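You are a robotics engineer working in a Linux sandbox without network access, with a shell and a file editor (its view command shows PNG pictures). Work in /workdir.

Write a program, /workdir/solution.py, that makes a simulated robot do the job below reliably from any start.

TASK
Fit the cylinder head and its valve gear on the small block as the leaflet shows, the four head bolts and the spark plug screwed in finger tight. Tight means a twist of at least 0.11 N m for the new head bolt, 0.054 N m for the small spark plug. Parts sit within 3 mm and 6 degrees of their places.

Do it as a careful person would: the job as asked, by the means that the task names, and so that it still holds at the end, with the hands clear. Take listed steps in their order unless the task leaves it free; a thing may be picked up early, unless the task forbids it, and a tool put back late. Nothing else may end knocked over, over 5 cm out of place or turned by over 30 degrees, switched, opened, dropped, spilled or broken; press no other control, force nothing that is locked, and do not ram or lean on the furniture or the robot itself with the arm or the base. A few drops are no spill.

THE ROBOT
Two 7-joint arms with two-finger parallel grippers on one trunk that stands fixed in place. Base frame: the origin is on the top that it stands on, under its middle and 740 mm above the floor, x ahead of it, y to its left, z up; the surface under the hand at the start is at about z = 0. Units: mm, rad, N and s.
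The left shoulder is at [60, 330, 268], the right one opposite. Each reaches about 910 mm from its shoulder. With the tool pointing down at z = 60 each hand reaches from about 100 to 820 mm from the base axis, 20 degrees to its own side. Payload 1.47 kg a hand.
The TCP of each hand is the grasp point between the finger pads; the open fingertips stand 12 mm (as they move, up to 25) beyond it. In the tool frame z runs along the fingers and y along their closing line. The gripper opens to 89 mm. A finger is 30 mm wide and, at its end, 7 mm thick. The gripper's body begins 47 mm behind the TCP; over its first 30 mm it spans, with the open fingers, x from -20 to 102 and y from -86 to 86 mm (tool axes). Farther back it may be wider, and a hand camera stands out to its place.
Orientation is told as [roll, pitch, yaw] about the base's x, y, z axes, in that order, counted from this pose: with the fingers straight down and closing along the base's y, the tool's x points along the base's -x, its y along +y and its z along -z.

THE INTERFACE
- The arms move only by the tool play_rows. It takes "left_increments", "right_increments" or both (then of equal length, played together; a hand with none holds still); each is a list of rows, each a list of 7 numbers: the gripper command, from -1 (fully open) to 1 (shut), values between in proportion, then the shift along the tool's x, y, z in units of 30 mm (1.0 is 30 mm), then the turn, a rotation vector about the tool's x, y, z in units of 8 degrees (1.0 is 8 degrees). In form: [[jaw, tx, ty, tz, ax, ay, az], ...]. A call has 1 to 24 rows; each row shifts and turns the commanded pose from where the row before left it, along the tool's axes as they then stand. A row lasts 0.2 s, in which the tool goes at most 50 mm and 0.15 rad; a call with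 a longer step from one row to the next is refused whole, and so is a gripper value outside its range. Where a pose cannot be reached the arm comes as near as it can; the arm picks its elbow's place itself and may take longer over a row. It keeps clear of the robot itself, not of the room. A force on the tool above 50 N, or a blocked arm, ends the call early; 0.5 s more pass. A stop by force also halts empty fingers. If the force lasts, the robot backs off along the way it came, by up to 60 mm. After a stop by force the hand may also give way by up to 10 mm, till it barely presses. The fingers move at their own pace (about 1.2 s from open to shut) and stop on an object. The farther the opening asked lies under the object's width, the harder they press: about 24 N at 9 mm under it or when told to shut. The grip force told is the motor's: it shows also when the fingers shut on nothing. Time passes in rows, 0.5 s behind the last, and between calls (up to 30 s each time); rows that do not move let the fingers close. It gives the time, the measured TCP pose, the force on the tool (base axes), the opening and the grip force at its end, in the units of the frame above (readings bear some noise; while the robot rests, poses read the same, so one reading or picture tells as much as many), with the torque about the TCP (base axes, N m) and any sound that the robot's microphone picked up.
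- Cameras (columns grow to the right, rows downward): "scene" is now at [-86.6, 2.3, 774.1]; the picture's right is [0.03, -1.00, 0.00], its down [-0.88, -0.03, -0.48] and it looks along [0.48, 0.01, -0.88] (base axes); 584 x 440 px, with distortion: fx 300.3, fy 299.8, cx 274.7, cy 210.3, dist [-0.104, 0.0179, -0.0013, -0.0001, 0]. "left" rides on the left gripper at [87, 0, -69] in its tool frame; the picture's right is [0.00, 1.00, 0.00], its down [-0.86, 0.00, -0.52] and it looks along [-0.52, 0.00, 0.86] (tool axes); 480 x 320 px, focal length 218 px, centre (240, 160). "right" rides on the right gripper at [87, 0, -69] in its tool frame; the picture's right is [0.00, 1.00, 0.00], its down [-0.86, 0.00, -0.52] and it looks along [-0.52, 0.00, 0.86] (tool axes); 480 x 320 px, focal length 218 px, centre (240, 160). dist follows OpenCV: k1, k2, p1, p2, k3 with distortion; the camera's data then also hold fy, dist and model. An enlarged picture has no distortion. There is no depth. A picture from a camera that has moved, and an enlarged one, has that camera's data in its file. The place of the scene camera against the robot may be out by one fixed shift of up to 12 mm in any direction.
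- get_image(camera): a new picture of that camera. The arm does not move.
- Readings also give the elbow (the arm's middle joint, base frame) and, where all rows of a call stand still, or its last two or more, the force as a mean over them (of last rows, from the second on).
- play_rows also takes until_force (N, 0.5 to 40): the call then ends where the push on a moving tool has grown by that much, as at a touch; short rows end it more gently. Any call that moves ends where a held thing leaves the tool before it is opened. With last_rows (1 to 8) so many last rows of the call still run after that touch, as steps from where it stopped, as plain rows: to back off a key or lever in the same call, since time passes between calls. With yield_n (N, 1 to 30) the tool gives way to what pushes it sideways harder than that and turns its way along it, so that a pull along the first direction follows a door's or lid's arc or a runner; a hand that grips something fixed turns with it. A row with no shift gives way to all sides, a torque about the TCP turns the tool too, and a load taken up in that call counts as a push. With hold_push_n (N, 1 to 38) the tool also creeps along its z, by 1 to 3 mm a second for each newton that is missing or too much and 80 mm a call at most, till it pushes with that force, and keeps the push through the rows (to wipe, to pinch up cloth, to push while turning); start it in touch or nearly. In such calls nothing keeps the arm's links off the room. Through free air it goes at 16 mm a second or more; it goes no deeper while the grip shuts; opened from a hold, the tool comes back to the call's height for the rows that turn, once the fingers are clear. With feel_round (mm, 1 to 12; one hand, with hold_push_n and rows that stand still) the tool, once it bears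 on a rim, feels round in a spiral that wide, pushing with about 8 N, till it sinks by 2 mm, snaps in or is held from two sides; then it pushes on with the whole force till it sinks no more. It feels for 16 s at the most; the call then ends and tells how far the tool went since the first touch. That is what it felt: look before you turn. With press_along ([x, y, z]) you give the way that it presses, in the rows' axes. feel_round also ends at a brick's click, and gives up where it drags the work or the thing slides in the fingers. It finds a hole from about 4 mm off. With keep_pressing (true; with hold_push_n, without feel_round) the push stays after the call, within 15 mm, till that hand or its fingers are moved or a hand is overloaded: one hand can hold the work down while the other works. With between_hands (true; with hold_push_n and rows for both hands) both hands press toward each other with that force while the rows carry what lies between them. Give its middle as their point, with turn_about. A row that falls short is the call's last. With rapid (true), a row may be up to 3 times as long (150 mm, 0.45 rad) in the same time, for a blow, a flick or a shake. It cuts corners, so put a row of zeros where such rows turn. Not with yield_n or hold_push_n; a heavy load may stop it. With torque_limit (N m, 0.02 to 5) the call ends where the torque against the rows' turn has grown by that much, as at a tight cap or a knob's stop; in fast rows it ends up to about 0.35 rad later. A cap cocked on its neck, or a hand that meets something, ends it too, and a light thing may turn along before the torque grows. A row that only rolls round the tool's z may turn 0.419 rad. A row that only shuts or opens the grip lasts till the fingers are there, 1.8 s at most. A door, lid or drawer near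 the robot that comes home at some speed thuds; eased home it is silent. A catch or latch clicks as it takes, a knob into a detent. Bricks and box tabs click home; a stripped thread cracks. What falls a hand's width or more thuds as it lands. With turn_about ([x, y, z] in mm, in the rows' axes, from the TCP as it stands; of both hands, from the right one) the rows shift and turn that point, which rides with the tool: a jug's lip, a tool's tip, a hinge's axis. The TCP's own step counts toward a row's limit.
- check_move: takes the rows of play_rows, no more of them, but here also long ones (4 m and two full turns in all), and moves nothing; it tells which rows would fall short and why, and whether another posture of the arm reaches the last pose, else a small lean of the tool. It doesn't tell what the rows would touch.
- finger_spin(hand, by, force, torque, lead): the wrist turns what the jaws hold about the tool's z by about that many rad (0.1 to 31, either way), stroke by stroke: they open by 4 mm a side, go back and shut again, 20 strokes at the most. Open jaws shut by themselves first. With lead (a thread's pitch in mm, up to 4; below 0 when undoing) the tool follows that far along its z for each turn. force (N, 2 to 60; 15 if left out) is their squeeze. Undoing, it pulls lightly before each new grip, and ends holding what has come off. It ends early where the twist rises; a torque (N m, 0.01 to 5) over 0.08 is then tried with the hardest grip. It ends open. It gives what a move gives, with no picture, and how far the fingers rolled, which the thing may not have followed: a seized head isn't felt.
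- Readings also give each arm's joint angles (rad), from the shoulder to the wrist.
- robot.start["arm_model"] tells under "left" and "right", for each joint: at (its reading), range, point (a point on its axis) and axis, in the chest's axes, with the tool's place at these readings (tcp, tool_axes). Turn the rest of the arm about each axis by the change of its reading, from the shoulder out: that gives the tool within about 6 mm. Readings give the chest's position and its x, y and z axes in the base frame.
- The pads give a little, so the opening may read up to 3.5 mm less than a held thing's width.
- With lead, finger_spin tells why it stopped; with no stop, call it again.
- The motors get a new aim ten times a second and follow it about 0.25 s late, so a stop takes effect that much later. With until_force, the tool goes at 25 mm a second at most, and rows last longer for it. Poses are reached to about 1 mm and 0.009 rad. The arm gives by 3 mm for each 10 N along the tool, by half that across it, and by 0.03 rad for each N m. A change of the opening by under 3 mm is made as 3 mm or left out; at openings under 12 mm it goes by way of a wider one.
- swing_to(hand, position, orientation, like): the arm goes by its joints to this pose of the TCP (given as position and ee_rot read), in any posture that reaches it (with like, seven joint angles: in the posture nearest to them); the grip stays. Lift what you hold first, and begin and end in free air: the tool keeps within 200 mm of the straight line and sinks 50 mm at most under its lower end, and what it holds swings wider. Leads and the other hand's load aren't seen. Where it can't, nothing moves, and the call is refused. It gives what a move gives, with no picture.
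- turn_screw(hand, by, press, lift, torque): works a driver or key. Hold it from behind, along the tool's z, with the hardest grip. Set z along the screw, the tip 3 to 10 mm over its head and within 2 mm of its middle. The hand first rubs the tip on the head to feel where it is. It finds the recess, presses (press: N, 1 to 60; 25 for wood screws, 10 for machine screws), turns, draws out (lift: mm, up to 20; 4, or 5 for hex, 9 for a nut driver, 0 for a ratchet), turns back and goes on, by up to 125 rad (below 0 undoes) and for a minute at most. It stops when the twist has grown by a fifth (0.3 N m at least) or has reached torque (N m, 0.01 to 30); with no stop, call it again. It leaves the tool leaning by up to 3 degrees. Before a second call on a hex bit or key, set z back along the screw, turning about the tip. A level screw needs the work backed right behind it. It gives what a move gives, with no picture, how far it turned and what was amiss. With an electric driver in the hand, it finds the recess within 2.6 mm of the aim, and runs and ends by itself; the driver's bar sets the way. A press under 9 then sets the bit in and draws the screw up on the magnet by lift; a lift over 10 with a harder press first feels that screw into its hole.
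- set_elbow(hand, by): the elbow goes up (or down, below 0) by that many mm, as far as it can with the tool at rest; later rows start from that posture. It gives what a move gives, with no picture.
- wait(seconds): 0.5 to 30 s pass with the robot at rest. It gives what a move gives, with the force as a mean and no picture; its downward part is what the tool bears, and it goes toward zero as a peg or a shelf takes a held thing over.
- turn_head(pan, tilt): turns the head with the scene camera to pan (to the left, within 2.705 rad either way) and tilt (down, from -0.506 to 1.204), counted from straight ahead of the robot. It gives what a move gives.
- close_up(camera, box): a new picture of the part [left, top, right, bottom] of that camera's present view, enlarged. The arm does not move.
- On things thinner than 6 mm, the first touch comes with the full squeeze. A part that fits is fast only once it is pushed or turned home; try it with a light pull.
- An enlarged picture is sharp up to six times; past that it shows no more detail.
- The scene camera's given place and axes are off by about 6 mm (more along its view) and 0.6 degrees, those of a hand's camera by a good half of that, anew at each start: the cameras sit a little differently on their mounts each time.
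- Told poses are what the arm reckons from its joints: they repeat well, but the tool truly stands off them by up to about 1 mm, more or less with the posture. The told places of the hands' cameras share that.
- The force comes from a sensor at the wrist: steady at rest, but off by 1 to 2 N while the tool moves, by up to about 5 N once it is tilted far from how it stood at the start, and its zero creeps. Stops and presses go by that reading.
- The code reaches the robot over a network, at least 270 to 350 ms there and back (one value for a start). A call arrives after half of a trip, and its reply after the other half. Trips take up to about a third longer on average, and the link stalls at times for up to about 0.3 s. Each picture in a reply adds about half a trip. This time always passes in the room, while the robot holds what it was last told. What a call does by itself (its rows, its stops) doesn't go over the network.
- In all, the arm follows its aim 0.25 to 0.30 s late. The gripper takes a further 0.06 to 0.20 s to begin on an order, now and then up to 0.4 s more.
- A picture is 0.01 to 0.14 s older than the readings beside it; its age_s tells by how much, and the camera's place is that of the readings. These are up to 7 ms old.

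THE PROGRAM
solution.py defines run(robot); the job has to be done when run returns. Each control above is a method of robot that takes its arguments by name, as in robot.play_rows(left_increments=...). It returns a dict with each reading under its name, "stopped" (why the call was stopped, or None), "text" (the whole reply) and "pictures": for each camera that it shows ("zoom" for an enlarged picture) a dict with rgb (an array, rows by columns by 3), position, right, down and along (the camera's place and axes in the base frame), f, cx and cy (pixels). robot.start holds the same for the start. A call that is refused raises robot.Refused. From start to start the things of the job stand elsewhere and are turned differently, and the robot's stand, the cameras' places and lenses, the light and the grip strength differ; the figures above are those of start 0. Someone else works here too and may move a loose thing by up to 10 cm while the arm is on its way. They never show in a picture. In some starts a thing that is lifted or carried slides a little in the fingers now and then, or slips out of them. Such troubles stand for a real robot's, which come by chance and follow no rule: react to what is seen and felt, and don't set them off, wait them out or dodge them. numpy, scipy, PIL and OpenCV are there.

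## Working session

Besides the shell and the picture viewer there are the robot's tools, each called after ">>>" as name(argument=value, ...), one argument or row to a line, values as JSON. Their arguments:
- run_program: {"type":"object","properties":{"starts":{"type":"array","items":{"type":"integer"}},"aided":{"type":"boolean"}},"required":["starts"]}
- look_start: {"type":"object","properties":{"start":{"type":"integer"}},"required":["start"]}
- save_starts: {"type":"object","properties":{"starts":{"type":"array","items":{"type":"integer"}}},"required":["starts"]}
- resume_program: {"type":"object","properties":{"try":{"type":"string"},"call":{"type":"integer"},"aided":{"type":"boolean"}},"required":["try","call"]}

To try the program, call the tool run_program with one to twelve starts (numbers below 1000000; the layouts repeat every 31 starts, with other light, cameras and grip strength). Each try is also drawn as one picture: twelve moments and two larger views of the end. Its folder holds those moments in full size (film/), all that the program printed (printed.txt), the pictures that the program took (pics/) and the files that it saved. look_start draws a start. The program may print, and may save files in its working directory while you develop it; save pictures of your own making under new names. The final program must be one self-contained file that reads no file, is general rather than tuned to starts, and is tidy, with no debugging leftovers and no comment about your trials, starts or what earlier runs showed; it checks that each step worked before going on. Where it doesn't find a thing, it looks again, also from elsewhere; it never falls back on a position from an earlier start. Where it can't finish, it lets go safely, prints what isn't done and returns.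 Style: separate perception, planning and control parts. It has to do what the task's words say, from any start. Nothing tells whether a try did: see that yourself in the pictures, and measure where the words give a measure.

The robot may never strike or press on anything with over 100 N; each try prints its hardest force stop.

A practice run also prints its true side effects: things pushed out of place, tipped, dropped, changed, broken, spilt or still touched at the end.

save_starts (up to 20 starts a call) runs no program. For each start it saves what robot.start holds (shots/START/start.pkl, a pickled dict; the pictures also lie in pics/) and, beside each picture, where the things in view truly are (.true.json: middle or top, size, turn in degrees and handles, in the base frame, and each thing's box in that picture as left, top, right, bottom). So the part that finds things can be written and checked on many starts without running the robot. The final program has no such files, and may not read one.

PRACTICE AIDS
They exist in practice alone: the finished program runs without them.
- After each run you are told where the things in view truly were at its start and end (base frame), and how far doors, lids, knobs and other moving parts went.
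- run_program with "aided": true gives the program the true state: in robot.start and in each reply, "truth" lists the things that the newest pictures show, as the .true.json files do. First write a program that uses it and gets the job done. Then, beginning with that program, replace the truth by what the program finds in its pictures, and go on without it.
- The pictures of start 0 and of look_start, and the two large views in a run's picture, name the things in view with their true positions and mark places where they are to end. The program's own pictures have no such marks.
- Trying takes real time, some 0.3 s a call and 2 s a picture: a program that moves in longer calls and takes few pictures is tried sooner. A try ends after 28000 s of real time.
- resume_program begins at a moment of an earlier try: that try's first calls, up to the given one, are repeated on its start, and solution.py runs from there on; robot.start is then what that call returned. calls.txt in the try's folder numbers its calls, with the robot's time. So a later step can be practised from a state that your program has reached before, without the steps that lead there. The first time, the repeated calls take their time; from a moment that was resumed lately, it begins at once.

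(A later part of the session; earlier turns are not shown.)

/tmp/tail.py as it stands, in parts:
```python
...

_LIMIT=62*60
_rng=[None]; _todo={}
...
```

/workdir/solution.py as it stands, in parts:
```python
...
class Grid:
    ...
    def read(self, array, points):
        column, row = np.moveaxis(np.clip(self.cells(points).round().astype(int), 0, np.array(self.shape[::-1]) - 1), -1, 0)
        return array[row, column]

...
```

```bash
cd /workdir; for x in "034_start59 251" "034_start72 187" "034_start75 274" "032_start36 264"; do set -- $x; echo == $1; sed -n "$(($2-6)),$(($2+4))p" runs/$1/log.txt | cut -c1-170; done; grep -n "lowered" -B1 runs/033_start2[4-7]/log.txt | grep -A1 "entry.*bolt" | cut -c1-150 | head -30; sed -n 1218,1226p runs/034_start59/calls.txt | cut -c1-400
```

```text
== 034_start59
1201  1942 2320   examined #412 bolt [ 499.7 -173.4   48.5]
1203  1942 2321 way bolt right lean0 hold0 tw-81 open26 g[  0.   4. 102.] crowd3 seat tilt0
1207  1952 2324   confirmed #413 [ 499.7 -173.4   48.5]
1213  1961 2327   gripped #414 bolt [ 499.8 -173.4   48.5] w13.9 F[-1.3 -0.2  0.4]
1215  1963 2329   lifted #415 bolt [ 499.8 -173.2  114.6] w13.9 F[-1.  -0.3 -0.3]
1218  1970 2333   entry #416 bolt [315.9  17.3 206.1] w13.9 F[-1.6 -0.5 -0.2]
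1222  1984 2353    play_rows r ['hold_push_n'] at[314.  15. 182.] STOP=stopped in row 5 (right hand): the force on the tool passed its limit at 50 N (the readings are fro
1222  1984 2353   lowered left=-0.2 aside[-1.   0.6]
1228  1989 2356   placed #418 bolt off[-0.4 -1.   0. ] roll0.0 ok
1232  1995 2358   examined #419 plug [ 329.6 -244.1   43. ]
1234  1995 2359 way plug right lean0 hold0 tw-3 open23 g[ 0.  0. 75.] crowd0 seat tilt0
== 034_start72
 883  1438 1853   examined #306 bolt [ 493.7 -501.4   48.5] true?
 885  1438 1854 way bolt right lean0 hold0 tw11 open26 g[  0.   0. 102.] crowd0 seat tilt0
 888  1441 1855   confirmed #307 [ 493.7 -501.4   48.5] true?
 891  1446 1858   gripped #308 bolt [ 493.7 -501.3   48.5] w13.9 F[-0.1 -0.1  0.3] true?
 893  1449 1859   lifted #309 bolt [ 493.5 -501.1  114. ] w13.9 F[ 0.1 -0.4 -0.3] true?
 895  1454 1862   entry #310 bolt [ 354.9 -180.7  205.8] w13.9 F[ 0.3 -0.6 -0.5] true?
 899  1468 1875    play_rows r ['hold_push_n'] at[ 354. -182.  181.] STOP=stopped in row 4 (right hand): the force on the tool passed its limit at 50 N (the readings are 
 899  1468 1875   lowered left=-0.5 aside[ 0.1 -1.7]
 905  1473 1881   placed #312 bolt off[ 1.4 -0.1  0. ] roll0.0 true? ok
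 909  1479 1883   examined #313 bolt [ 494.9 -453.7   48.5] true?
 911  1479 1884 way bolt right lean0 hold0 tw-12 open26 g[  0.   0. 102.] crowd0 seat tilt0
== 034_start75
1717  2282 2570   examined #748 bolt [ 499.7 -122.2   48.5] true[ 0.3 -0.8  0.5] t0
1719  2282 2570 way bolt right lean0 hold0 tw-35 open26 g[  0.   0. 102.] crowd0 seat tilt0
1722  2286 2572   confirmed #749 [ 499.7 -122.2   48.5] true[ 0.3 -0.8  0.5] t0
1726  2292 2574   gripped #750 bolt [ 499.8 -121.9   48.5] w13.9 F[-0.3 -0.4  0.1] true[ 0.2 -1.1  0.5] t0
1728  2294 2575   lifted #751 bolt [ 500.1 -121.8  113.6] w13.9 F[-0.3 -0.4 -0.6] true[-0.1 -0.2  0.4] t0
1730  2299 2578   entry #752 bolt [316.3  70.1 205.8] w13.9 F[-0.3 -1.  -0.2] true[-0.3 -0.1 -0.8] t0
1734  2312 2620    play_rows r ['hold_push_n'] at[314.  68. 182.] STOP=stopped in row 4 (right hand): the force on the tool passed its limit at 50 N (the readings are fro
1734  2312 2620   lowered left=0.2 aside[-0.7 -1.4]
1740  2317 2626   placed #754 bolt off[ 1.  -0.3  0. ] roll0.0 true[-0.3 -0.3 -0.5] t0 ok
1744  2324 2628   examined #755 plug [ 273.8 -288.7   43. ]
1746  2324 2629 way plug right lean0 hold0 tw4 open23 g[ 0.  0. 75.] crowd0 seat tilt0
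== 032_start36
1167  2816 5288   examined #419 bolt [389.6 -57.1  48.5] true[-0.6 -0.9  0.5] t0
1169  2816 5289 way bolt left lean0 hold0 tw-13 open26 g[  0.   0. 102.] crowd0 seat tilt0
1172  2821 5291   confirmed #420 [389.6 -57.1  48.5] true[-0.6 -0.9  0.5] t0
1177  2830 5296   gripped #421 bolt [389.7 -57.2  48.5] w13.9 F[ 1.2 -0.4  0.2] true[-0.7 -0.8  0.5] t0
1179  2833 5298   lifted #422 bolt [388.8 -57.1 114.2] w13.9 F[ 0.8 -0.3 -0.6] true[ 0.2 -0.9 -0.2] t0
1181  2838 5302   entry #423 bolt [217.  192.8 205.5] w13.9 F[ 0.9 -0.4 -0.3] true?
1188  2857 5333    play_rows l ['hold_push_n'] at[215. 192. 182.] STOP=stopped in row 3 (left hand): the force on the tool passed its limit at 50 N (the readings are from
1188  2857 5333   lowered left=0.1 aside[-1.8 -0.6]
1194  2863 5340   placed #425 bolt off[ 0.9 -0.8  0. ] roll0.0 true? ok
1198  2871 5344   examined #426 bolt [388.1  -9.1  48.5] true[-0.1 -0.9  0.5] t0
1200  2871 5345 way bolt left lean0 hold0 tw27 open26 g[  0.   0. 102.] crowd0 seat tilt0
runs/033_start24/log.txt-149- 697  1110 1141   entry #228 bolt [355.   18.7 205. ] w14.0 F[-0.6  0.3 -0.1]
runs/033_start24/log.txt:150: 701  1125 1157   lowered left=-0.7 aside[-0.4  0.2]
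--
runs/033_start24/log.txt-157- 726  1158 1172   entry #235 bolt [315.4 -57.1 204.7] w14.0 F[-0.5  0.3 -0.2]
runs/033_start24/log.txt:158: 733  1177 1196   lowered left=-0.9 aside[-0.2 -0.5]
--
runs/033_start24/log.txt-165- 755  1206 1212   entry #242 bolt [356.7 -56.3 205.5] w14.0 F[-0.6  0.3  0. ]
runs/033_start24/log.txt:166: 760  1223 1259   lowered left=-1.1 aside[-0.6 -0.7]
--
runs/033_start24/log.txt-173- 788  1262 1282   entry #249 bolt [316.1  19.6 205.9] w14.0 F[-0.5  0.3 -0.4]
runs/033_start24/log.txt:174: 792  1277 1312   lowered left=-0.9 aside[ 0.1 -0.1]
--
runs/033_start25/log.txt-139- 654   938  970   entry #214 bolt [354.4  20.6 205.4] w14.0 F[-0.8  0.9  0. ]
runs/033_start25/log.txt:140: 658   952  994   lowered left=-0.7 aside[ 0.5 -0.8]
--
runs/033_start25/log.txt-147- 686   986 1015   entry #221 bolt [315.3 -56.4 206.2] w14.0 F[-0.9  1.1 -0.4]
runs/033_start25/log.txt:148: 690  1001 1029   lowered left=-0.9 aside[-0.9 -0.8]
--
runs/033_start25/log.txt-155- 715  1032 1046   entry #228 bolt [356.4 -55.5 206.2] w14.0 F[-0.5  1.3  0. ]
runs/033_start25/log.txt:156: 721  1048 1065   lowered left=-1.0 aside[-0.9 -1.1]
--
runs/033_start25/log.txt-163- 745  1080 1081   entry #235 bolt [315.4  20.3 205.6] w14.0 F[-0.4  1.2  0.1]
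runs/033_start25/log.txt:164: 750  1096 1149   lowered left=-0.8 aside[-1.  -0.8]
--
runs/033_start26/log.txt-172- 774  1210 1303   entry #235 bolt [ 304.3 -230.3  205.8] w14.0 F[ 0.3 -0.9 -0.6]
runs/033_start26/log.txt:173: 778  1224 1310   lowered left=-0.3 aside[-0.3 -1.2]
--
runs/033_start26/log.txt-180- 803  1257 1324   entry #242 bolt [ 264.9 -307.2  205.4] w14.0 F[ 0.3 -0.3 -0.3]
runs/033_start26/log.txt:181: 808  1272 1344   lowered left=-0.4 aside[-0.2 -0.7]
--
1218 1970.8 s close_up
1219 1972.7 s play_rows
1220 1978.3 s play_rows
1221 1982.5 s play_rows
1222 1984.2 s play_rows
1223 1986.0 s play_rows
1224 1987.4 s play_rows
1225 1987.8 s check_move
1226 1989.2 s play_rows
```

```bash
cd /workdir; cp -r src old/src_035; cat dev/x_log.py dev/x_slip.py > /tmp/tail.py; sed -i 's/^_LIMIT=62\*60/_LIMIT=55*60/' /tmp/tail.py; python3 dev/data.py /tmp/tail.py; python3 -c "import ast;ast.parse(open('solution.py').read())"
```

```text
(no output)
```

>>> run_program(
  starts=[84,106,68,71,79,82,83,86,87,88,89,91],
  aided=true,
)

```text
start 84: the program ran to its end; ended at 2718 s after 1795 calls; force stops 0; side effects: none; picture: runs/035_start84/film.png
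truly, at the start (base frame, mm): head gasket middle [351.0, 393.0, 15.0], turned -74.0 degrees; small cylinder head middle [206.0, 381.0, 23.0], turned 0.0 degrees; valve spring middle [310.0, 154.0, 11.0], turned -115.0 degrees; bucket tappet middle [398.0, 87.0, 8.0], turned 125.0 degrees; valve spring middle [105.0, -77.0, 11.0], turned -163.0 degrees; bucket tappet middle [462.0, -34.0, 8.0], turned 138.0 degrees; short camshaft middle [147.0, 210.0, 21.0], turned -58.0 degrees; camshaft cap middle [391.0, 505.0, 7.0], turned 82.0 degrees; camshaft cap middle [339.0, 293.0, 7.0], turned 96.0 degrees; head washer middle [322.0, 25.0, 16.0], turned -93.0 degrees; head washer middle [320.0, -17.0, 16.0], turned -93.0 degrees; head washer middle [317.0, -59.0, 16.0], turned -93.0 degrees; new head bolt middle [396.0, 7.0, 49.0], turned -93.0 degrees; new head bolt middle [394.0, -41.0, 49.0], turned -76.0 degrees; new head bolt middle [391.0, -89.0, 49.0], turned -59.0 degrees; new head bolt middle [388.0, -137.0, 49.0], turned -42.0 degrees
truly, at the end (base frame, mm): head gasket middle [236.0, 180.0, 81.0], turned -90.0 degrees; small cylinder head middle [235.0, 179.0, 105.0], turned -90.0 degrees; valve spring middle [235.0, 164.0, 105.0], turned 56.0 degrees; bucket tappet middle [235.0, 193.0, 110.0], turned -173.0 degrees; bucket tappet middle [235.0, 164.0, 110.0], turned 150.0 degrees; short camshaft middle [147.0, 210.0, 21.0], turned -58.0 degrees; camshaft cap middle [391.0, 505.0, 7.0], turned 82.0 degrees; camshaft cap middle [339.0, 293.0, 7.0], turned 96.0 degrees; head washer middle [322.0, 25.0, 16.0], turned -93.0 degrees; head washer middle [320.0, -17.0, 16.0], turned -93.0 degrees; head washer middle [317.0, -59.0, 16.0], turned -93.0 degrees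; new head bolt middle [396.0, 7.0, 49.0], turned -93.0 degrees; new head bolt middle [394.0, -41.0, 49.0], turned -76.0 degrees; new head bolt middle [391.0, -89.0, 49.0], turned -59.0 degrees; new head bolt middle [388.0, -137.0, 49.0], turned -42.0 degrees; small spark plug middle [249.0, -76.0, 43.0], turned -74.0 degrees
Trying again: the gasket slipped out of the fingers.
Trying again: the spring slipped out of the fingers.
Trying again: the spring has moved.
Trying again: the tappet slipped out of the fingers.
Trying again: no way to take the camshaft.
Trying again: no way to take the camshaft.
Trying again: no way to take the camshaft.
Trying again: no way to take the camshaft.
n g
    r=f(self,*a,**k); after(self,r,*a,**k); return r
  File "solution.py", line 2291, in prepare
    hands.park()
    ~~~~~~~~~~^^
  File "solution.py", line 1851, in park
    self.arm.swing(goal)
    ~~~~~~~~~~~~~~^^^^^^
  File "solution.py", line 1765, in swing
    self._call('swing_to', hand=self.side, position=goal.p.tolist(),
    ~~~~~~~~~~^^^^^^^^^^^^^^^^^^^^^^^^^^^^^^^^^^^^^^^^^^^^^^^^^^^^^^
               orientation=[0.0, 0.0, float(np.radians(goal.yaw))],
               ^^^^^^^^^^^^^^^^^^^^^^^^^^^^^^^^^^^^^^^^^^^^^^^^^^^^
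               like=[-SIDE_SIGN[self.side] * azimuth, -0.4, 0.0, 1.9, 0.0, 1.6, 0.0])
               ^^^^^^^^^^^^^^^^^^^^^^^^^^^^^^^^^^^^^^^^^^^^^^^^^^^^^^^^^^^^^^^^^^^^^^
  File "solution.py", line 2458, in _call
    if _tm.time()-_T0>_LIMIT: raise _Abort('time limit')
                              ^^^^^^^^^^^^^^^^^^^^^^^^^^
<run_path>._Abort: time limit

start 106: the program ran to its end; ended at 2505 s after 1340 calls; force stops 0; side effects: ch bolt3 is still touched; picture: runs/035_start106/film.png
truly, at the start (base frame, mm): head dowel middle [267.0, -126.0, 12.0], turned 115.0 degrees; head dowel middle [474.0, -356.0, 12.0], turned 75.0 degrees; head gasket middle [430.0, 235.0, 15.0], turned -90.0 degrees; small cylinder head middle [308.0, 285.0, 23.0], turned -5.0 degrees; valve spring middle [153.0, 68.0, 11.0], turned -106.0 degrees; bucket tappet middle [215.0, -118.0, 8.0], turned -91.0 degrees; valve spring middle [202.0, 29.0, 11.0], turned 145.0 degrees; bucket tappet middle [165.0, -279.0, 8.0], turned 103.0 degrees; short camshaft middle [221.0, 238.0, 17.0], turned -90.0 degrees; camshaft cap middle [223.0, 465.0, 7.0], turned 131.0 degrees; head washer middle [388.0, -183.0, 16.0], turned -79.0 degrees; head washer middle [396.0, -224.0, 16.0], turned -79.0 degrees; head washer middle [403.0, -266.0, 16.0], turned -79.0 degrees; head washer middle [411.0, -307.0, 16.0], turned -79.0 degrees; new head bolt middle [500.0, -123.0, 49.0], turned -90.0 degrees; new head bolt middle [500.0, -171.0, 49.0], turned -73.0 degrees
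truly, at the end (base frame, mm): head dowel middle [370.0, 75.0, 80.0], turned 124.0 degrees; head dowel middle [300.0, 6.0, 80.0], turned -167.0 degrees; head gasket middle [335.0, 30.0, 81.0], turned -90.0 degrees; small cylinder head middle [336.0, 29.0, 105.0], turned -90.0 degrees; bucket tappet middle [336.0, 15.0, 110.0], turned 59.0 degrees; bucket tappet middle [336.0, 43.0, 110.0], turned 165.0 degrees; short camshaft middle [335.0, 32.0, 128.0], turned -90.0 degrees; camshaft cap middle [336.0, -9.0, 135.0], turned 89.0 degrees; camshaft cap middle [335.0, 67.0, 135.0], turned 91.0 degrees; head washer middle [316.0, 67.0, 143.0], turned 92.0 degrees; head washer middle [354.0, 68.0, 143.0], turned -71.0 degrees; head washer middle [315.0, -9.0, 143.0], turned -2.0 degrees; head washer middle [356.0, -10.0, 143.0], turned -3.0 degrees; new head bolt middle [500.0, -121.0, 49.0], turned -90.0 degrees; new head bolt middle [355.0, 68.0, 122.0], turned -33.0 degrees; new head bolt middle [500.0, -217.0, 49.0], turned -56.0 degrees
Trying again: the dowel slipped out of the fingers.
Trying again: the dowel slipped out of the fingers.
Trying again: the dowel slipped out of the fingers.
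Trying again: the tappet slipped out of the fingers.
Trying again: the tappet has moved.
Trying again: the tappet is not where it was.
Trying again: the camshaft slipped out of the fingers.
Trying again: the fingers met something.
Trying again: something lies under the cap.
Trying again: something lies under the cap.
Trying again: the cap slipped out of the fingers.
Trying again: the washer slipped out of the fingers.
Trying again: the bolt slipped out of the fingers.
ss(push, 1.2 + max(0, before) / 14)
    ~~~~~~~~~^^^^^^^^^^^^^^^^^^^^^^^^^^^^^^^^^
  File "solution.py", line 1748, in press
    self._still(int(np.clip(seconds / 0.2, 2, self.ROWS_PER_CALL)), **self.pushing(force), **options)
    ~~~~~~~~~~~^^^^^^^^^^^^^^^^^^^^^^^^^^^^^^^^^^^^^^^^^^^^^^^^^^^^^^^^^^^^^^^^^^^^^^^^^^^^^^^^^^^^^^
  File "solution.py", line 1692, in _still
    return self._play([[self.jaw] + [0.0] * 6] * count, **options)
           ~~~~~~~~~~^^^^^^^^^^^^^^^^^^^^^^^^^^^^^^^^^^^^^^^^^^^^^
  File "solution.py", line 1689, in _play
    return self._call('play_rows', **{f'{self.side}_increments': rows}, **options)
           ~~~~~~~~~~^^^^^^^^^^^^^^^^^^^^^^^^^^^^^^^^^^^^^^^^^^^^^^^^^^^^^^^^^^^^^
  File "solution.py", line 2458, in _call
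    if _tm.time()-_T0>_LIMIT: raise _Abort('time limit')
                              ^^^^^^^^^^^^^^^^^^^^^^^^^^
<run_path>._Abort: time limit

start 68: the program ran to its end; ended at 2251 s after 1374 calls; force stops 0; side effects: none; picture: runs/035_start68/film.png
truly, at the start (base frame, mm): head dowel middle [392.0, 115.0, 12.0], turned 169.0 degrees; head gasket middle [377.0, 334.0, 15.0], turned -93.0 degrees; small cylinder head middle [198.0, 362.0, 23.0], turned -2.0 degrees; valve spring middle [325.0, -198.0, 11.0], turned -87.0 degrees; bucket tappet middle [202.0, 113.0, 8.0], turned 86.0 degrees; valve spring middle [261.0, 274.0, 11.0], turned -149.0 degrees; bucket tappet middle [427.0, 40.0, 8.0], turned 135.0 degrees; short camshaft middle [342.0, 473.0, 26.0], turned -110.0 degrees; camshaft cap middle [281.0, 637.0, 7.0], turned 134.0 degrees; head washer middle [374.0, -2.0, 16.0], turned -92.0 degrees; head washer middle [372.0, -44.0, 16.0], turned -92.0 degrees; head washer middle [370.0, -86.0, 16.0], turned -92.0 degrees; head washer middle [368.0, -127.0, 16.0], turned -92.0 degrees; new head bolt middle [440.0, -64.0, 49.0], turned -88.0 degrees; new head bolt middle [442.0, -112.0, 49.0], turned -71.0 degrees; new head bolt middle [444.0, -160.0, 49.0], turned -54.0 degrees
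truly, at the end (base frame, mm): head dowel middle [320.0, 175.0, 80.0], turned 141.0 degrees; head gasket middle [285.0, 130.0, 81.0], turned -90.0 degrees; small cylinder head middle [285.0, 130.0, 105.0], turned -91.0 degrees; valve spring middle [285.0, 144.0, 105.0], turned -117.0 degrees; valve spring middle [285.0, 116.0, 105.0], turned 158.0 degrees; bucket tappet middle [285.0, 144.0, 110.0], turned 165.0 degrees; short camshaft middle [285.0, 133.0, 127.0], turned -91.0 degrees; camshaft cap middle [285.0, 168.0, 135.0], turned -89.0 degrees; camshaft cap middle [284.0, 92.0, 135.0], turned -91.0 degrees; head washer middle [305.0, 168.0, 143.0], turned -58.0 degrees; head washer middle [265.0, 168.0, 143.0], turned -27.0 degrees; head washer middle [305.0, 92.0, 143.0], turned 68.0 degrees; head washer middle [265.0, 92.0, 143.0], turned 89.0 degrees; new head bolt middle [265.0, 92.0, 122.0], turned -91.0 degrees; new head bolt middle [265.0, 168.0, 122.0], turned 128.0 degrees; new head bolt middle [305.0, 92.0, 122.0], turned -31.0 degrees
Trying again: the dowel slipped out of the fingers.
Trying again: no way to take the dowel.
Trying again: the dowel is not where it was.
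Trying again: the spring has moved.
Trying again: the spring is not where it was.
Trying again: the camshaft slipped out of the fingers.
Trying again: the cap slipped out of the fingers.
Trying again: the cap is not where it was.
Trying again: the bolt slipped out of the fingers.

start 71: the program ran to its end; ended at 1371 s after 851 calls; force stops 0; side effects: none; picture: runs/035_start71/film.png
truly, at the start (base frame, mm): head dowel middle [319.0, -95.0, 12.0], turned 97.0 degrees; head gasket middle [376.0, 336.0, 15.0], turned -107.0 degrees; small cylinder head middle [213.0, 274.0, 23.0], turned -160.0 degrees; valve spring middle [161.0, 53.0, 11.0], turned 152.0 degrees; bucket tappet middle [414.0, 109.0, 8.0], turned -75.0 degrees; valve spring middle [207.0, -61.0, 11.0], turned -76.0 degrees; bucket tappet middle [244.0, -309.0, 8.0], turned -146.0 degrees; short camshaft middle [395.0, 200.0, 21.0], turned -152.0 degrees; camshaft cap middle [401.0, 513.0, 7.0], turned -66.0 degrees; camshaft cap middle [193.0, 391.0, 7.0], turned 44.0 degrees; head washer middle [364.0, -32.0, 16.0], turned -89.0 degrees; head washer middle [364.0, -74.0, 16.0], turned -89.0 degrees; head washer middle [365.0, -116.0, 16.0], turned -89.0 degrees; head washer middle [365.0, -158.0, 16.0], turned -89.0 degrees; new head bolt middle [445.0, 34.0, 49.0], turned -89.0 degrees; new head bolt middle [446.0, -14.0, 49.0], turned -72.0 degrees
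truly, at the end (base frame, mm): head dowel middle [250.0, 106.0, 80.0], turned -124.0 degrees; head gasket middle [285.0, 130.0, 81.0], turned -90.0 degrees; small cylinder head middle [284.0, 130.0, 105.0], turned -90.0 degrees; bucket tappet middle [284.0, 144.0, 110.0], turned 136.0 degrees; short camshaft middle [284.0, 134.0, 127.0], turned -90.0 degrees; camshaft cap middle [284.0, 168.0, 135.0], turned 90.0 degrees; camshaft cap middle [284.0, 92.0, 135.0], turned 90.0 degrees; head washer middle [265.0, 168.0, 143.0], turned 64.0 degrees; head washer middle [304.0, 92.0, 143.0], turned 1.0 degrees; head washer middle [265.0, 92.0, 143.0], turned 0.0 degrees; new head bolt middle [265.0, 168.0, 122.0], turned -117.0 degrees; new head bolt middle [305.0, 168.0, 122.0], turned -89.0 degrees; new head bolt middle [305.0, 92.0, 122.0], turned -90.0 degrees; new head bolt middle [265.0, 92.0, 122.0], turned -30.0 degrees; small spark plug middle [257.0, 130.0, 131.0], turned 14.0 degrees
Trying again: the head slipped out of the fingers.
Trying again: the fingers met something.
Trying again: the bolt slipped out of the fingers.

start 79: the program ran to its end; ended at 932 s after 707 calls; force stops 0; side effects: none; picture: runs/035_start79/film.png
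truly, at the start (base frame, mm): head dowel middle [333.0, -127.0, 12.0], turned -6.0 degrees; head gasket middle [378.0, 224.0, 15.0], turned -109.0 degrees; small cylinder head middle [115.0, 54.0, 23.0], turned 92.0 degrees; valve spring middle [413.0, -385.0, 11.0], turned -82.0 degrees; bucket tappet middle [522.0, -278.0, 8.0], turned -66.0 degrees; valve spring middle [439.0, -50.0, 11.0], turned 34.0 degrees; bucket tappet middle [146.0, -40.0, 8.0], turned 144.0 degrees; short camshaft middle [87.0, 167.0, 17.0], turned 178.0 degrees; camshaft cap middle [418.0, 370.0, 7.0], turned -55.0 degrees; camshaft cap middle [217.0, 310.0, 7.0], turned -2.0 degrees; head washer middle [286.0, -193.0, 16.0], turned -127.0 degrees; head washer middle [261.0, -227.0, 16.0], turned -127.0 degrees; head washer middle [236.0, -261.0, 16.0], turned -127.0 degrees; head washer middle [211.0, -295.0, 16.0], turned -127.0 degrees; new head bolt middle [450.0, -123.0, 49.0], turned -90.0 degrees; new head bolt middle [450.0, -171.0, 49.0], turned -73.0 degrees
truly, at the end (base frame, mm): head dowel middle [320.0, 75.0, 80.0], turned 10.0 degrees; head dowel middle [250.0, 6.0, 80.0], turned -22.0 degrees; head gasket middle [284.0, 30.0, 81.0], turned -90.0 degrees; small cylinder head middle [132.0, 93.0, 23.0], turned -108.0 degrees; valve spring middle [413.0, -385.0, 11.0], turned -82.0 degrees; bucket tappet middle [522.0, -278.0, 8.0], turned -66.0 degrees; valve spring middle [439.0, -50.0, 11.0], turned 34.0 degrees; bucket tappet middle [146.0, -40.0, 8.0], turned 144.0 degrees; short camshaft middle [72.0, 234.0, 17.0], turned -153.0 degrees; camshaft cap middle [418.0, 370.0, 7.0], turned -55.0 degrees; camshaft cap middle [217.0, 310.0, 7.0], turned -2.0 degrees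; head washer middle [286.0, -193.0, 16.0], turned -127.0 degrees; head washer middle [261.0, -227.0, 16.0], turned -127.0 degrees; head washer middle [236.0, -261.0, 16.0], turned -127.0 degrees; head washer middle [211.0, -295.0, 16.0], turned -127.0 degrees; new head bolt middle [450.0, -123.0, 49.0], turned -90.0 degrees
Trying again: the head slipped out of the fingers.
Stopped: no head is in sight. Not done: fit a head; fit a spring; fit a spring; fit a tappet; fit a tappet; fit a camshaft; fit a cap; fit a cap; fit a washer; fit a washer; fit a washer; fit a washer; fit a bolt; fit a bolt; fit a bolt; fit a bolt; fit a plug.

start 82: the program ran to its end; ended at 3238 s after 2264 calls; force stops 0; side effects: none; picture: runs/035_start82/film.png
truly, at the start (base frame, mm): head dowel middle [486.0, -55.0, 12.0], turned -11.0 degrees; head dowel middle [240.0, -170.0, 12.0], turned -8.0 degrees; head gasket middle [354.0, 116.0, 15.0], turned -83.0 degrees; small cylinder head middle [192.0, 142.0, 23.0], turned 17.0 degrees; valve spring middle [432.0, -110.0, 11.0], turned -6.0 degrees; bucket tappet middle [392.0, -468.0, 8.0], turned -75.0 degrees; valve spring middle [503.0, -141.0, 11.0], turned -133.0 degrees; bucket tappet middle [173.0, -146.0, 8.0], turned -117.0 degrees; short camshaft middle [266.0, 283.0, 26.0], turned -118.0 degrees; camshaft cap middle [550.0, 217.0, 7.0], turned 42.0 degrees; camshaft cap middle [202.0, -23.0, 7.0], turned -86.0 degrees; head washer middle [431.0, -277.0, 16.0], turned -107.0 degrees; head washer middle [419.0, -317.0, 16.0], turned -107.0 degrees; head washer middle [407.0, -357.0, 16.0], turned -107.0 degrees; head washer middle [395.0, -397.0, 16.0], turned -107.0 degrees; new head bolt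 middle [498.0, -214.0, 49.0], turned -90.0 degrees
truly, at the end (base frame, mm): head dowel middle [370.0, -75.0, 80.0], turned 95.0 degrees; head gasket middle [335.0, -120.0, 81.0], turned -90.0 degrees; small cylinder head middle [335.0, -121.0, 105.0], turned -90.0 degrees; valve spring middle [335.0, -106.0, 105.0], turned -99.0 degrees; valve spring middle [335.0, -135.0, 105.0], turned 162.0 degrees; short camshaft middle [335.0, -118.0, 128.0], turned -90.0 degrees; camshaft cap middle [335.0, -159.0, 135.0], turned -90.0 degrees; camshaft cap middle [335.0, -83.0, 135.0], turned -90.0 degrees; head washer middle [355.0, -158.0, 143.0], turned 107.0 degrees; head washer middle [316.0, -82.0, 143.0], turned -43.0 degrees; new head bolt middle [355.0, -158.0, 122.0], turned 31.0 degrees; new head bolt middle [315.0, -158.0, 122.0], turned 30.0 degrees; new head bolt middle [235.0, -246.0, 7.0], turned 100.0 degrees; new head bolt middle [355.0, -82.0, 122.0], turned 30.0 degrees; small spark plug middle [281.0, -410.0, 43.0], turned -108.0 degrees; engine leaflet middle [634.0, -80.0, 133.0], turned -90.0 degrees
Trying again: the cap slipped out of the fingers.
Trying again: the cap slipped out of the fingers.
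Trying again: the washer slipped out of the fingers.
Trying again: the bolt slipped out of the fingers.
Trying again: the bolt is not where it was.
Trying again: the bolt is not where it was.
Trying again: the fingers missed the bolt.
Trying again: the fingers missed the bolt.
Trying again: the bolt has moved.
Trying again: the fingers missed the bolt.
Trying again: the bolt is not where it was.
Trying again: no way to take the bolt.
Trying again: the fingers missed the bolt.
Trying again: the fingers missed the bolt.
Trying again: no way to take the bolt.
File "solution.py", line 2454, in g
    r=f(self,*a,**k); after(self,r,*a,**k); return r
  File "solution.py", line 2057, in survey
    self.scene.take_stock(self.sweep_bench(), wanted)
                          ~~~~~~~~~~~~~~~~^^
  File "solution.py", line 2020, in sweep_bench
    for view in hands.arm.overview()]
                ~~~~~~~~~~~~~~~~~~^^
  File "solution.py", line 1786, in overview
    return self.pictures(102, 6, 276, tiles=2)
           ~~~~~~~~~~~~~^^^^^^^^^^^^^^^^^^^^^^
  File "solution.py", line 2454, in g
    r=f(self,*a,**k); after(self,r,*a,**k); return r
  File "solution.py", line 1780, in pictures
    reply = self._call('close_up', camera=self.side, box=[x, y, x + wide, y + high])
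  File "solution.py", line 2458, in _call
    if _tm.time()-_T0>_LIMIT: raise _Abort('time limit')
                              ^^^^^^^^^^^^^^^^^^^^^^^^^^
<run_path>._Abort: time limit

start 83: the program ran to its end; ended at 1259 s after 917 calls; force stops 0; side effects: none; picture: runs/035_start83/film.png
truly, at the start (base frame, mm): head dowel middle [556.0, -576.0, 12.0], turned 176.0 degrees; head gasket middle [330.0, -38.0, 15.0], turned -90.0 degrees; small cylinder head middle [147.0, -71.0, 23.0], turned 157.0 degrees; valve spring middle [433.0, -259.0, 11.0], turned 164.0 degrees; bucket tappet middle [636.0, -454.0, 8.0], turned 75.0 degrees; valve spring middle [412.0, -38.0, 11.0], turned -21.0 degrees; short camshaft middle [403.0, 133.0, 26.0], turned -54.0 degrees; camshaft cap middle [111.0, 83.0, 7.0], turned 79.0 degrees; camshaft cap middle [552.0, 180.0, 7.0], turned 176.0 degrees; head washer middle [419.0, -423.0, 16.0], turned -85.0 degrees; head washer middle [423.0, -465.0, 16.0], turned -85.0 degrees; head washer middle [426.0, -507.0, 16.0], turned -85.0 degrees; head washer middle [430.0, -549.0, 16.0], turned -85.0 degrees; new head bolt middle [500.0, -373.0, 49.0], turned -90.0 degrees; new head bolt middle [500.0, -421.0, 49.0], turned -73.0 degrees; new head bolt middle [500.0, -469.0, 49.0], turned -56.0 degrees
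truly, at the end (base frame, mm): head dowel middle [300.0, -244.0, 80.0], turned 146.0 degrees; head gasket middle [335.0, -220.0, 81.0], turned -90.0 degrees; small cylinder head middle [336.0, -220.0, 105.0], turned -90.0 degrees; valve spring middle [336.0, -233.0, 105.0], turned -111.0 degrees; valve spring middle [336.0, -206.0, 105.0], turned 22.0 degrees; short camshaft middle [336.0, -216.0, 128.0], turned -90.0 degrees; camshaft cap middle [336.0, -258.0, 135.0], turned 90.0 degrees; camshaft cap middle [335.0, -182.0, 135.0], turned 90.0 degrees; head washer middle [355.0, -182.0, 143.0], turned -59.0 degrees; head washer middle [315.0, -182.0, 143.0], turned -53.0 degrees; head washer middle [315.0, -258.0, 143.0], turned 68.0 degrees; new head bolt middle [315.0, -182.0, 122.0], turned 30.0 degrees; new head bolt middle [355.0, -258.0, 122.0], turned 30.0 degrees; new head bolt middle [355.0, -182.0, 122.0], turned -31.0 degrees; new head bolt middle [315.0, -258.0, 122.0], turned -31.0 degrees; small spark plug middle [309.0, -220.0, 131.0], turned -42.0 degrees
Trying again: the washer slipped out of the fingers.

start 86: the program ran to its end; ended at 1933 s after 1233 calls; force stops 0; side effects: none; picture: runs/035_start86/film.png
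truly, at the start (base frame, mm): head dowel middle [331.0, -164.0, 12.0], turned -76.0 degrees; head dowel middle [253.0, -272.0, 12.0], turned -23.0 degrees; head gasket middle [449.0, 160.0, 15.0], turned -55.0 degrees; small cylinder head middle [164.0, -8.0, 23.0], turned 33.0 degrees; valve spring middle [461.0, -124.0, 11.0], turned -117.0 degrees; bucket tappet middle [476.0, -18.0, 8.0], turned 130.0 degrees; valve spring middle [421.0, -35.0, 11.0], turned 87.0 degrees; bucket tappet middle [198.0, -105.0, 8.0], turned 100.0 degrees; short camshaft middle [164.0, 190.0, 17.0], turned 166.0 degrees; camshaft cap middle [531.0, 337.0, 7.0], turned 126.0 degrees; camshaft cap middle [175.0, 142.0, 7.0], turned -121.0 degrees; head washer middle [439.0, -203.0, 16.0], turned -96.0 degrees; head washer middle [435.0, -245.0, 16.0], turned -96.0 degrees; head washer middle [431.0, -287.0, 16.0], turned -96.0 degrees; head washer middle [427.0, -328.0, 16.0], turned -96.0 degrees; new head bolt middle [500.0, -173.0, 49.0], turned -90.0 degrees
truly, at the end (base frame, mm): head dowel middle [370.0, 25.0, 80.0], turned -60.0 degrees; head dowel middle [300.0, -44.0, 80.0], turned 9.0 degrees; head gasket middle [335.0, -20.0, 81.0], turned -90.0 degrees; small cylinder head middle [335.0, -20.0, 105.0], turned -90.0 degrees; valve spring middle [335.0, -6.0, 105.0], turned -130.0 degrees; bucket tappet middle [335.0, -34.0, 110.0], turned 165.0 degrees; valve spring middle [335.0, -33.0, 105.0], turned 176.0 degrees; bucket tappet middle [335.0, -6.0, 110.0], turned 135.0 degrees; short camshaft middle [335.0, -17.0, 128.0], turned -90.0 degrees; camshaft cap middle [335.0, -58.0, 135.0], turned -90.0 degrees; camshaft cap middle [335.0, 17.0, 135.0], turned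 -90.0 degrees; head washer middle [314.0, 18.0, 143.0], turned -58.0 degrees; head washer middle [340.0, 23.0, 143.0], turned 21.0 degrees; head washer middle [354.0, -58.0, 143.0], turned 111.0 degrees; head washer middle [314.0, -58.0, 143.0], turned -59.0 degrees; new head bolt middle [355.0, -58.0, 122.0], turned -31.0 degrees
Trying again: the tappet slipped out of the fingers.
Trying again: the cap has moved.
Trying again: the cap is not where it was.
Trying again: the washer slipped out of the fingers.
Trying again: the bolt slipped out of the fingers.
Trying again: the plug slipped out of the fingers.

start 87: the program ran to its end; ended at 1972 s after 1156 calls; force stops 0; side effects: none; picture: runs/035_start87/film.png
truly, at the start (base frame, mm): head dowel middle [442.0, -112.0, 12.0], turned 34.0 degrees; head dowel middle [230.0, -221.0, 12.0], turned -60.0 degrees; head gasket middle [449.0, 168.0, 15.0], turned -81.0 degrees; small cylinder head middle [309.0, 129.0, 23.0], turned -178.0 degrees; valve spring middle [453.0, -19.0, 11.0], turned -9.0 degrees; bucket tappet middle [327.0, -285.0, 8.0], turned -171.0 degrees; valve spring middle [385.0, -146.0, 11.0], turned -129.0 degrees; bucket tappet middle [288.0, -384.0, 8.0], turned 129.0 degrees; short camshaft middle [192.0, 272.0, 17.0], turned 87.0 degrees; camshaft cap middle [439.0, 378.0, 7.0], turned 73.0 degrees; camshaft cap middle [485.0, 283.0, 7.0], turned -5.0 degrees; head washer middle [406.0, -239.0, 16.0], turned -86.0 degrees; head washer middle [409.0, -281.0, 16.0], turned -86.0 degrees; head washer middle [412.0, -323.0, 16.0], turned -86.0 degrees; head washer middle [415.0, -365.0, 16.0], turned -86.0 degrees; new head bolt middle [492.0, -204.0,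 49.0], turned -91.0 degrees
truly, at the end (base frame, mm): head dowel middle [370.0, 25.0, 80.0], turned 146.0 degrees; head dowel middle [300.0, -44.0, 80.0], turned -45.0 degrees; head gasket middle [335.0, -20.0, 81.0], turned -90.0 degrees; small cylinder head middle [335.0, -20.0, 105.0], turned -90.0 degrees; valve spring middle [334.0, -34.0, 105.0], turned 30.0 degrees; bucket tappet middle [335.0, -6.0, 110.0], turned -97.0 degrees; valve spring middle [335.0, -5.0, 105.0], turned -106.0 degrees; bucket tappet middle [335.0, -33.0, 110.0], turned -99.0 degrees; short camshaft middle [335.0, -17.0, 128.0], turned -90.0 degrees; camshaft cap middle [335.0, -58.0, 135.0], turned -90.0 degrees; camshaft cap middle [335.0, 18.0, 135.0], turned -91.0 degrees; head washer middle [315.0, 18.0, 143.0], turned 137.0 degrees; head washer middle [355.0, 18.0, 143.0], turned 103.0 degrees; head washer middle [355.0, -58.0, 143.0], turned 135.0 degrees; head washer middle [315.0, -58.0, 143.0], turned -45.0 degrees; new head bolt middle [355.0, 18.0, 122.0], turned -90.0 degrees
Trying again: the dowel has moved.
Trying again: the head slipped out of the fingers.
Trying again: the tappet has moved.
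Trying again: the tappet is not where it was.
Trying again: the camshaft slipped out of the fingers.
Trying again: the washer slipped out of the fingers.
Trying again: the bolt slipped out of the fingers.

start 88: the program ran to its end; ended at 1709 s after 1029 calls; force stops 0; side effects: none; picture: runs/035_start88/film.png
truly, at the start (base frame, mm): head dowel middle [329.0, -674.0, 12.0], turned 83.0 degrees; head gasket middle [318.0, -44.0, 15.0], turned -84.0 degrees; small cylinder head middle [59.0, -137.0, 23.0], turned 50.0 degrees; valve spring middle [604.0, -483.0, 11.0], turned 30.0 degrees; bucket tappet middle [367.0, -345.0, 8.0], turned -132.0 degrees; valve spring middle [379.0, -404.0, 11.0], turned 99.0 degrees; bucket tappet middle [268.0, -698.0, 8.0], turned 55.0 degrees; short camshaft middle [95.0, 133.0, 17.0], turned 173.0 degrees; camshaft cap middle [443.0, 145.0, 7.0], turned 170.0 degrees; camshaft cap middle [459.0, 46.0, 7.0], turned 170.0 degrees; head washer middle [316.0, -418.0, 16.0], turned -100.0 degrees; head washer middle [309.0, -459.0, 16.0], turned -100.0 degrees; head washer middle [301.0, -501.0, 16.0], turned -100.0 degrees; head washer middle [294.0, -542.0, 16.0], turned -100.0 degrees; new head bolt middle [440.0, -412.0, 49.0], turned -90.0 degrees; new head bolt middle [440.0, -460.0, 49.0], turned -73.0 degrees
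truly, at the end (base frame, mm): head dowel middle [250.0, -294.0, 80.0], turned 146.0 degrees; head gasket middle [285.0, -270.0, 81.0], turned -90.0 degrees; small cylinder head middle [284.0, -269.0, 105.0], turned -90.0 degrees; bucket tappet middle [284.0, -284.0, 110.0], turned -26.0 degrees; valve spring middle [285.0, -256.0, 105.0], turned 169.0 degrees; short camshaft middle [285.0, -267.0, 128.0], turned -90.0 degrees; camshaft cap middle [285.0, -307.0, 135.0], turned -91.0 degrees; camshaft cap middle [285.0, -231.0, 135.0], turned -89.0 degrees; head washer middle [264.0, -232.0, 143.0], turned -133.0 degrees; head washer middle [265.0, -308.0, 143.0], turned -11.0 degrees; head washer middle [304.0, -232.0, 143.0], turned -43.0 degrees; new head bolt middle [265.0, -232.0, 122.0], turned -30.0 degrees; new head bolt middle [305.0, -308.0, 122.0], turned -29.0 degrees; new head bolt middle [305.0, -232.0, 122.0], turned -30.0 degrees; new head bolt middle [265.0, -308.0, 122.0], turned -30.0 degrees; small spark plug middle [257.0, -269.0, 131.0], turned -121.0 degrees
Trying again: the washer slipped out of the fingers.
Trying again: the plug slipped out of the fingers.

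start 89: the program ran to its end; ended at 2153 s after 1428 calls; force stops 0; side effects: none; picture: runs/035_start89/film.png
truly, at the start (base frame, mm): head dowel middle [597.0, -158.0, 12.0], turned -176.0 degrees; head dowel middle [471.0, 134.0, 12.0], turned 141.0 degrees; head gasket middle [341.0, 402.0, 15.0], turned -90.0 degrees; small cylinder head middle [182.0, 250.0, 23.0], turned -99.0 degrees; valve spring middle [421.0, 161.0, 11.0], turned -130.0 degrees; bucket tappet middle [250.0, 120.0, 8.0], turned -159.0 degrees; valve spring middle [461.0, 99.0, 11.0], turned 69.0 degrees; bucket tappet middle [468.0, 58.0, 8.0], turned 151.0 degrees; short camshaft middle [484.0, 537.0, 17.0], turned 45.0 degrees; camshaft cap middle [478.0, 662.0, 7.0], turned -1.0 degrees; camshaft cap middle [486.0, 260.0, 7.0], turned 127.0 degrees; head washer middle [389.0, 15.0, 16.0], turned -92.0 degrees; head washer middle [388.0, -27.0, 16.0], turned -92.0 degrees; head washer middle [387.0, -69.0, 16.0], turned -92.0 degrees; head washer middle [385.0, -111.0, 16.0], turned -92.0 degrees; new head bolt middle [493.0, -6.0, 49.0], turned -91.0 degrees
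truly, at the end (base frame, mm): head dowel middle [300.0, 156.0, 80.0], turned -176.0 degrees; head dowel middle [370.0, 225.0, 80.0], turned -169.0 degrees; head gasket middle [417.0, 191.0, 81.0], turned 1.0 degrees; small cylinder head middle [335.0, 179.0, 104.0], turned -90.0 degrees; valve spring middle [421.0, 161.0, 11.0], turned -130.0 degrees; bucket tappet middle [250.0, 120.0, 8.0], turned -159.0 degrees; valve spring middle [389.0, 145.0, 19.0], turned 68.0 degrees; bucket tappet middle [468.0, 58.0, 8.0], turned 151.0 degrees; short camshaft middle [484.0, 537.0, 17.0], turned 45.0 degrees; camshaft cap middle [478.0, 662.0, 7.0], turned -1.0 degrees; camshaft cap middle [486.0, 260.0, 7.0], turned 127.0 degrees; head washer middle [389.0, 15.0, 16.0], turned -92.0 degrees; head washer middle [388.0, -27.0, 16.0], turned -92.0 degrees; head washer middle [387.0, -69.0, 16.0], turned -92.0 degrees; head washer middle [385.0, -111.0, 16.0], turned -92.0 degrees; new head bolt middle [493.0, -6.0, 49.0], turned -91.0 degrees
Trying again: the gasket slipped out of the fingers.
Trying again: the gasket slipped out of the fingers.
Trying again: the fingers missed the gasket.
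Trying again: the fingers missed the gasket.
Trying again: the fingers missed the gasket.
Trying again: the fingers missed the gasket.
Trying again: the fingers missed the gasket.
Trying again: the spring slipped out of the fingers.
Trying again: no way to take the spring.
     ~~~~~~~~~~~~^^^^^^^^^^^^^^^^^^^^^^^^^^^^^^^^^
  File "solution.py", line 2454, in g
    r=f(self,*a,**k); after(self,r,*a,**k); return r
  File "solution.py", line 2283, in prepare
    hands.arm.grip(way.opening)
    ~~~~~~~~~~~~~~^^^^^^^^^^^^^
  File "solution.py", line 1753, in grip
    self._still(1)
    ~~~~~~~~~~~^^^
  File "solution.py", line 1692, in _still
    return self._play([[self.jaw] + [0.0] * 6] * count, **options)
           ~~~~~~~~~~^^^^^^^^^^^^^^^^^^^^^^^^^^^^^^^^^^^^^^^^^^^^^
  File "solution.py", line 1689, in _play
    return self._call('play_rows', **{f'{self.side}_increments': rows}, **options)
           ~~~~~~~~~~^^^^^^^^^^^^^^^^^^^^^^^^^^^^^^^^^^^^^^^^^^^^^^^^^^^^^^^^^^^^^
  File "solution.py", line 2458, in _call
    if _tm.time()-_T0>_LIMIT: raise _Abort('time limit')
                              ^^^^^^^^^^^^^^^^^^^^^^^^^^
<run_path>._Abort: time limit

start 91: the program ran to its end; ended at 2469 s after 1482 calls; force stops 0; side effects: none; picture: runs/035_start91/film.png
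truly, at the start (base frame, mm): head dowel middle [616.0, -348.0, 12.0], turned -104.0 degrees; head gasket middle [474.0, -17.0, 15.0], turned -93.0 degrees; small cylinder head middle [183.0, 18.0, 23.0], turned -131.0 degrees; valve spring middle [135.0, -232.0, 11.0], turned 16.0 degrees; bucket tappet middle [462.0, -524.0, 8.0], turned -8.0 degrees; valve spring middle [439.0, -218.0, 11.0], turned 61.0 degrees; short camshaft middle [328.0, 183.0, 26.0], turned -93.0 degrees; camshaft cap middle [467.0, 202.0, 7.0], turned 57.0 degrees; camshaft cap middle [168.0, 217.0, 7.0], turned -155.0 degrees; head washer middle [432.0, -296.0, 16.0], turned -93.0 degrees; head washer middle [430.0, -338.0, 16.0], turned -93.0 degrees; head washer middle [428.0, -380.0, 16.0], turned -93.0 degrees; head washer middle [426.0, -422.0, 16.0], turned -93.0 degrees; new head bolt middle [500.0, -273.0, 49.0], turned -90.0 degrees; new head bolt middle [500.0, -321.0, 49.0], turned -73.0 degrees; new head bolt middle [500.0, -369.0, 49.0], turned -56.0 degrees
truly, at the end (base frame, mm): head dowel middle [300.0, -144.0, 80.0], turned 34.0 degrees; head gasket middle [335.0, -120.0, 81.0], turned -90.0 degrees; small cylinder head middle [336.0, -119.0, 105.0], turned -90.0 degrees; bucket tappet middle [336.0, -105.0, 110.0], turned 108.0 degrees; valve spring middle [336.0, -105.0, 105.0], turned 158.0 degrees; bucket tappet middle [336.0, -133.0, 110.0], turned -33.0 degrees; short camshaft middle [336.0, -116.0, 128.0], turned -90.0 degrees; camshaft cap middle [336.0, -82.0, 135.0], turned 89.0 degrees; camshaft cap middle [336.0, -158.0, 135.0], turned -89.0 degrees; head washer middle [315.0, -83.0, 143.0], turned -117.0 degrees; head washer middle [315.0, -159.0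, 143.0], turned 6.0 degrees; head washer middle [355.0, -82.0, 143.0], turned -104.0 degrees; new head bolt middle [355.0, -158.0, 122.0], turned -30.0 degrees; new head bolt middle [315.0, -158.0, 122.0], turned 30.0 degrees; new head bolt middle [315.0, -82.0, 122.0], turned 147.0 degrees; new head bolt middle [355.0, -82.0, 122.0], turned 30.0 degrees
Trying again: the spring slipped out of the fingers.
Trying again: the tappet slipped out of the fingers.
Trying again: the tappet slipped out of the fingers.
Trying again: the camshaft slipped out of the fingers.
Trying again: the washer slipped out of the fingers.
Trying again: the washer slipped out of the fingers.
Trying again: the fingers met something.
Trying again: the washer is not where it was.
Trying again: the bolt slipped out of the fingers.
Trying again: the plug slipped out of the fingers.
```

```bash
cd /workdir; grep -n "GIVEN UP\|DEFEAT" runs/035*/log.txt | cut -c1-200; sed -n '/camshaft/,$p' runs/035_start84/log.txt | head -30 | cut -c1-220; tail -30 runs/035_start84/calls.txt | head -5
```

```text
runs/035_start79/log.txt:46: 705   894 1411 DEFEAT no head is in sight
runs/035_start89/log.txt:90:1285  1930 2671 DEFEAT no gasket is in sight
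runs/035_start89/log.txt:91:1285  1930 2671 GIVEN UP gasket [((403, 182, 66), 32)]
 678  1300 1793 SETBACK no way to take the camshaft
 813  1406 1934 SURVEY missing []
 816  1447 1952 SETBACK no way to take the camshaft
 890  1510 2071 SURVEY missing [('camshaft', 1)]
 897  1546 2082    check_move r [] at[232. 169. 249.] STOP=None | right hand would fall short: row 7, 8, 9 (row 7: the arm would meet the other arm; short by 1.0 mm and 0.14 rad; no clear posture reaches the last pose fr
 898  1546 2082    check_move r [] at[232. 169. 249.] STOP=None | right hand would fall short: row 7, 8, 9 (row 7: the arm would meet the other arm; short by 4.0 mm and 0.122 rad; no clear posture reaches the last pose f
 901  1550 2179 WORK #352 [((147, 210, 21), 2)] believed []
1037  1689 2306 SURVEY missing [('camshaft', 1)]
1046  1732 2388 WORK #443 [((147, 210, 21), 2)] believed []
1120  1826 2467 SURVEY missing []
1122  1861 2477 SETBACK no way to take the camshaft
1257  1965 2584 SURVEY missing [('camshaft', 1)]
1264  2004 2600    check_move r [] at[232. 169. 249.] STOP=None | right hand would fall short: row 10, 11, 12 (row 10: the arm would meet the other arm; short by 1.0 mm and 0.14 rad; no clear posture reaches the last pos
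1265  2004 2601    check_move r [] at[232. 169. 249.] STOP=None | right hand would fall short: row 10, 11, 12 (row 10: the arm would meet the other arm; short by 4.0 mm and 0.122 rad; no clear posture reaches the last po
1268  2008 2668 WORK #582 [((147, 210, 21), 2)] believed []
1343  2108 2740 SURVEY missing [('camshaft', 1)]
1352  2144 2822 WORK #633 [((147, 210, 21), 2)] believed []
1487  2280 2932 SURVEY missing []
1490  2321 2946 SETBACK no way to take the camshaft
1564  2384 3013 SURVEY missing [('camshaft', 1)]
1571  2412 3022    check_move r [] at[232. 170. 249.] STOP=None | right hand would fall short: row 7, 8, 9 (row 7: the arm would meet the other arm; short by 1.0 mm and 0.14 rad; no clear posture reaches the last pose fr
1572  2412 3022    check_move r [] at[232. 170. 249.] STOP=None | right hand would fall short: row 7, 8, 9 (row 7: the arm would meet the other arm; short by 4.0 mm and 0.14 rad; no clear posture reaches the last pose fr
1575  2416 3071 WORK #772 [((147, 210, 21), 2)] believed []
1711  2557 3178 SURVEY missing [('camshaft', 1)]
1720  2598 3231 WORK #863 [((147, 210, 21), 2)] believed []
1794  2691 3295 SURVEY missing []
1795  2718 3304 CRASH ecent call last):
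  File "solution.py", line 2518, in run
    try: _run(robot); _say('END '+str(_J[0].undone()))
         ~~~~^^^^^^^
1766 2672.2 s play_rows
1767 2672.6 s close_up
1768 2673.0 s close_up
1769 2673.5 s close_up
1770 2674.0 s close_up
```

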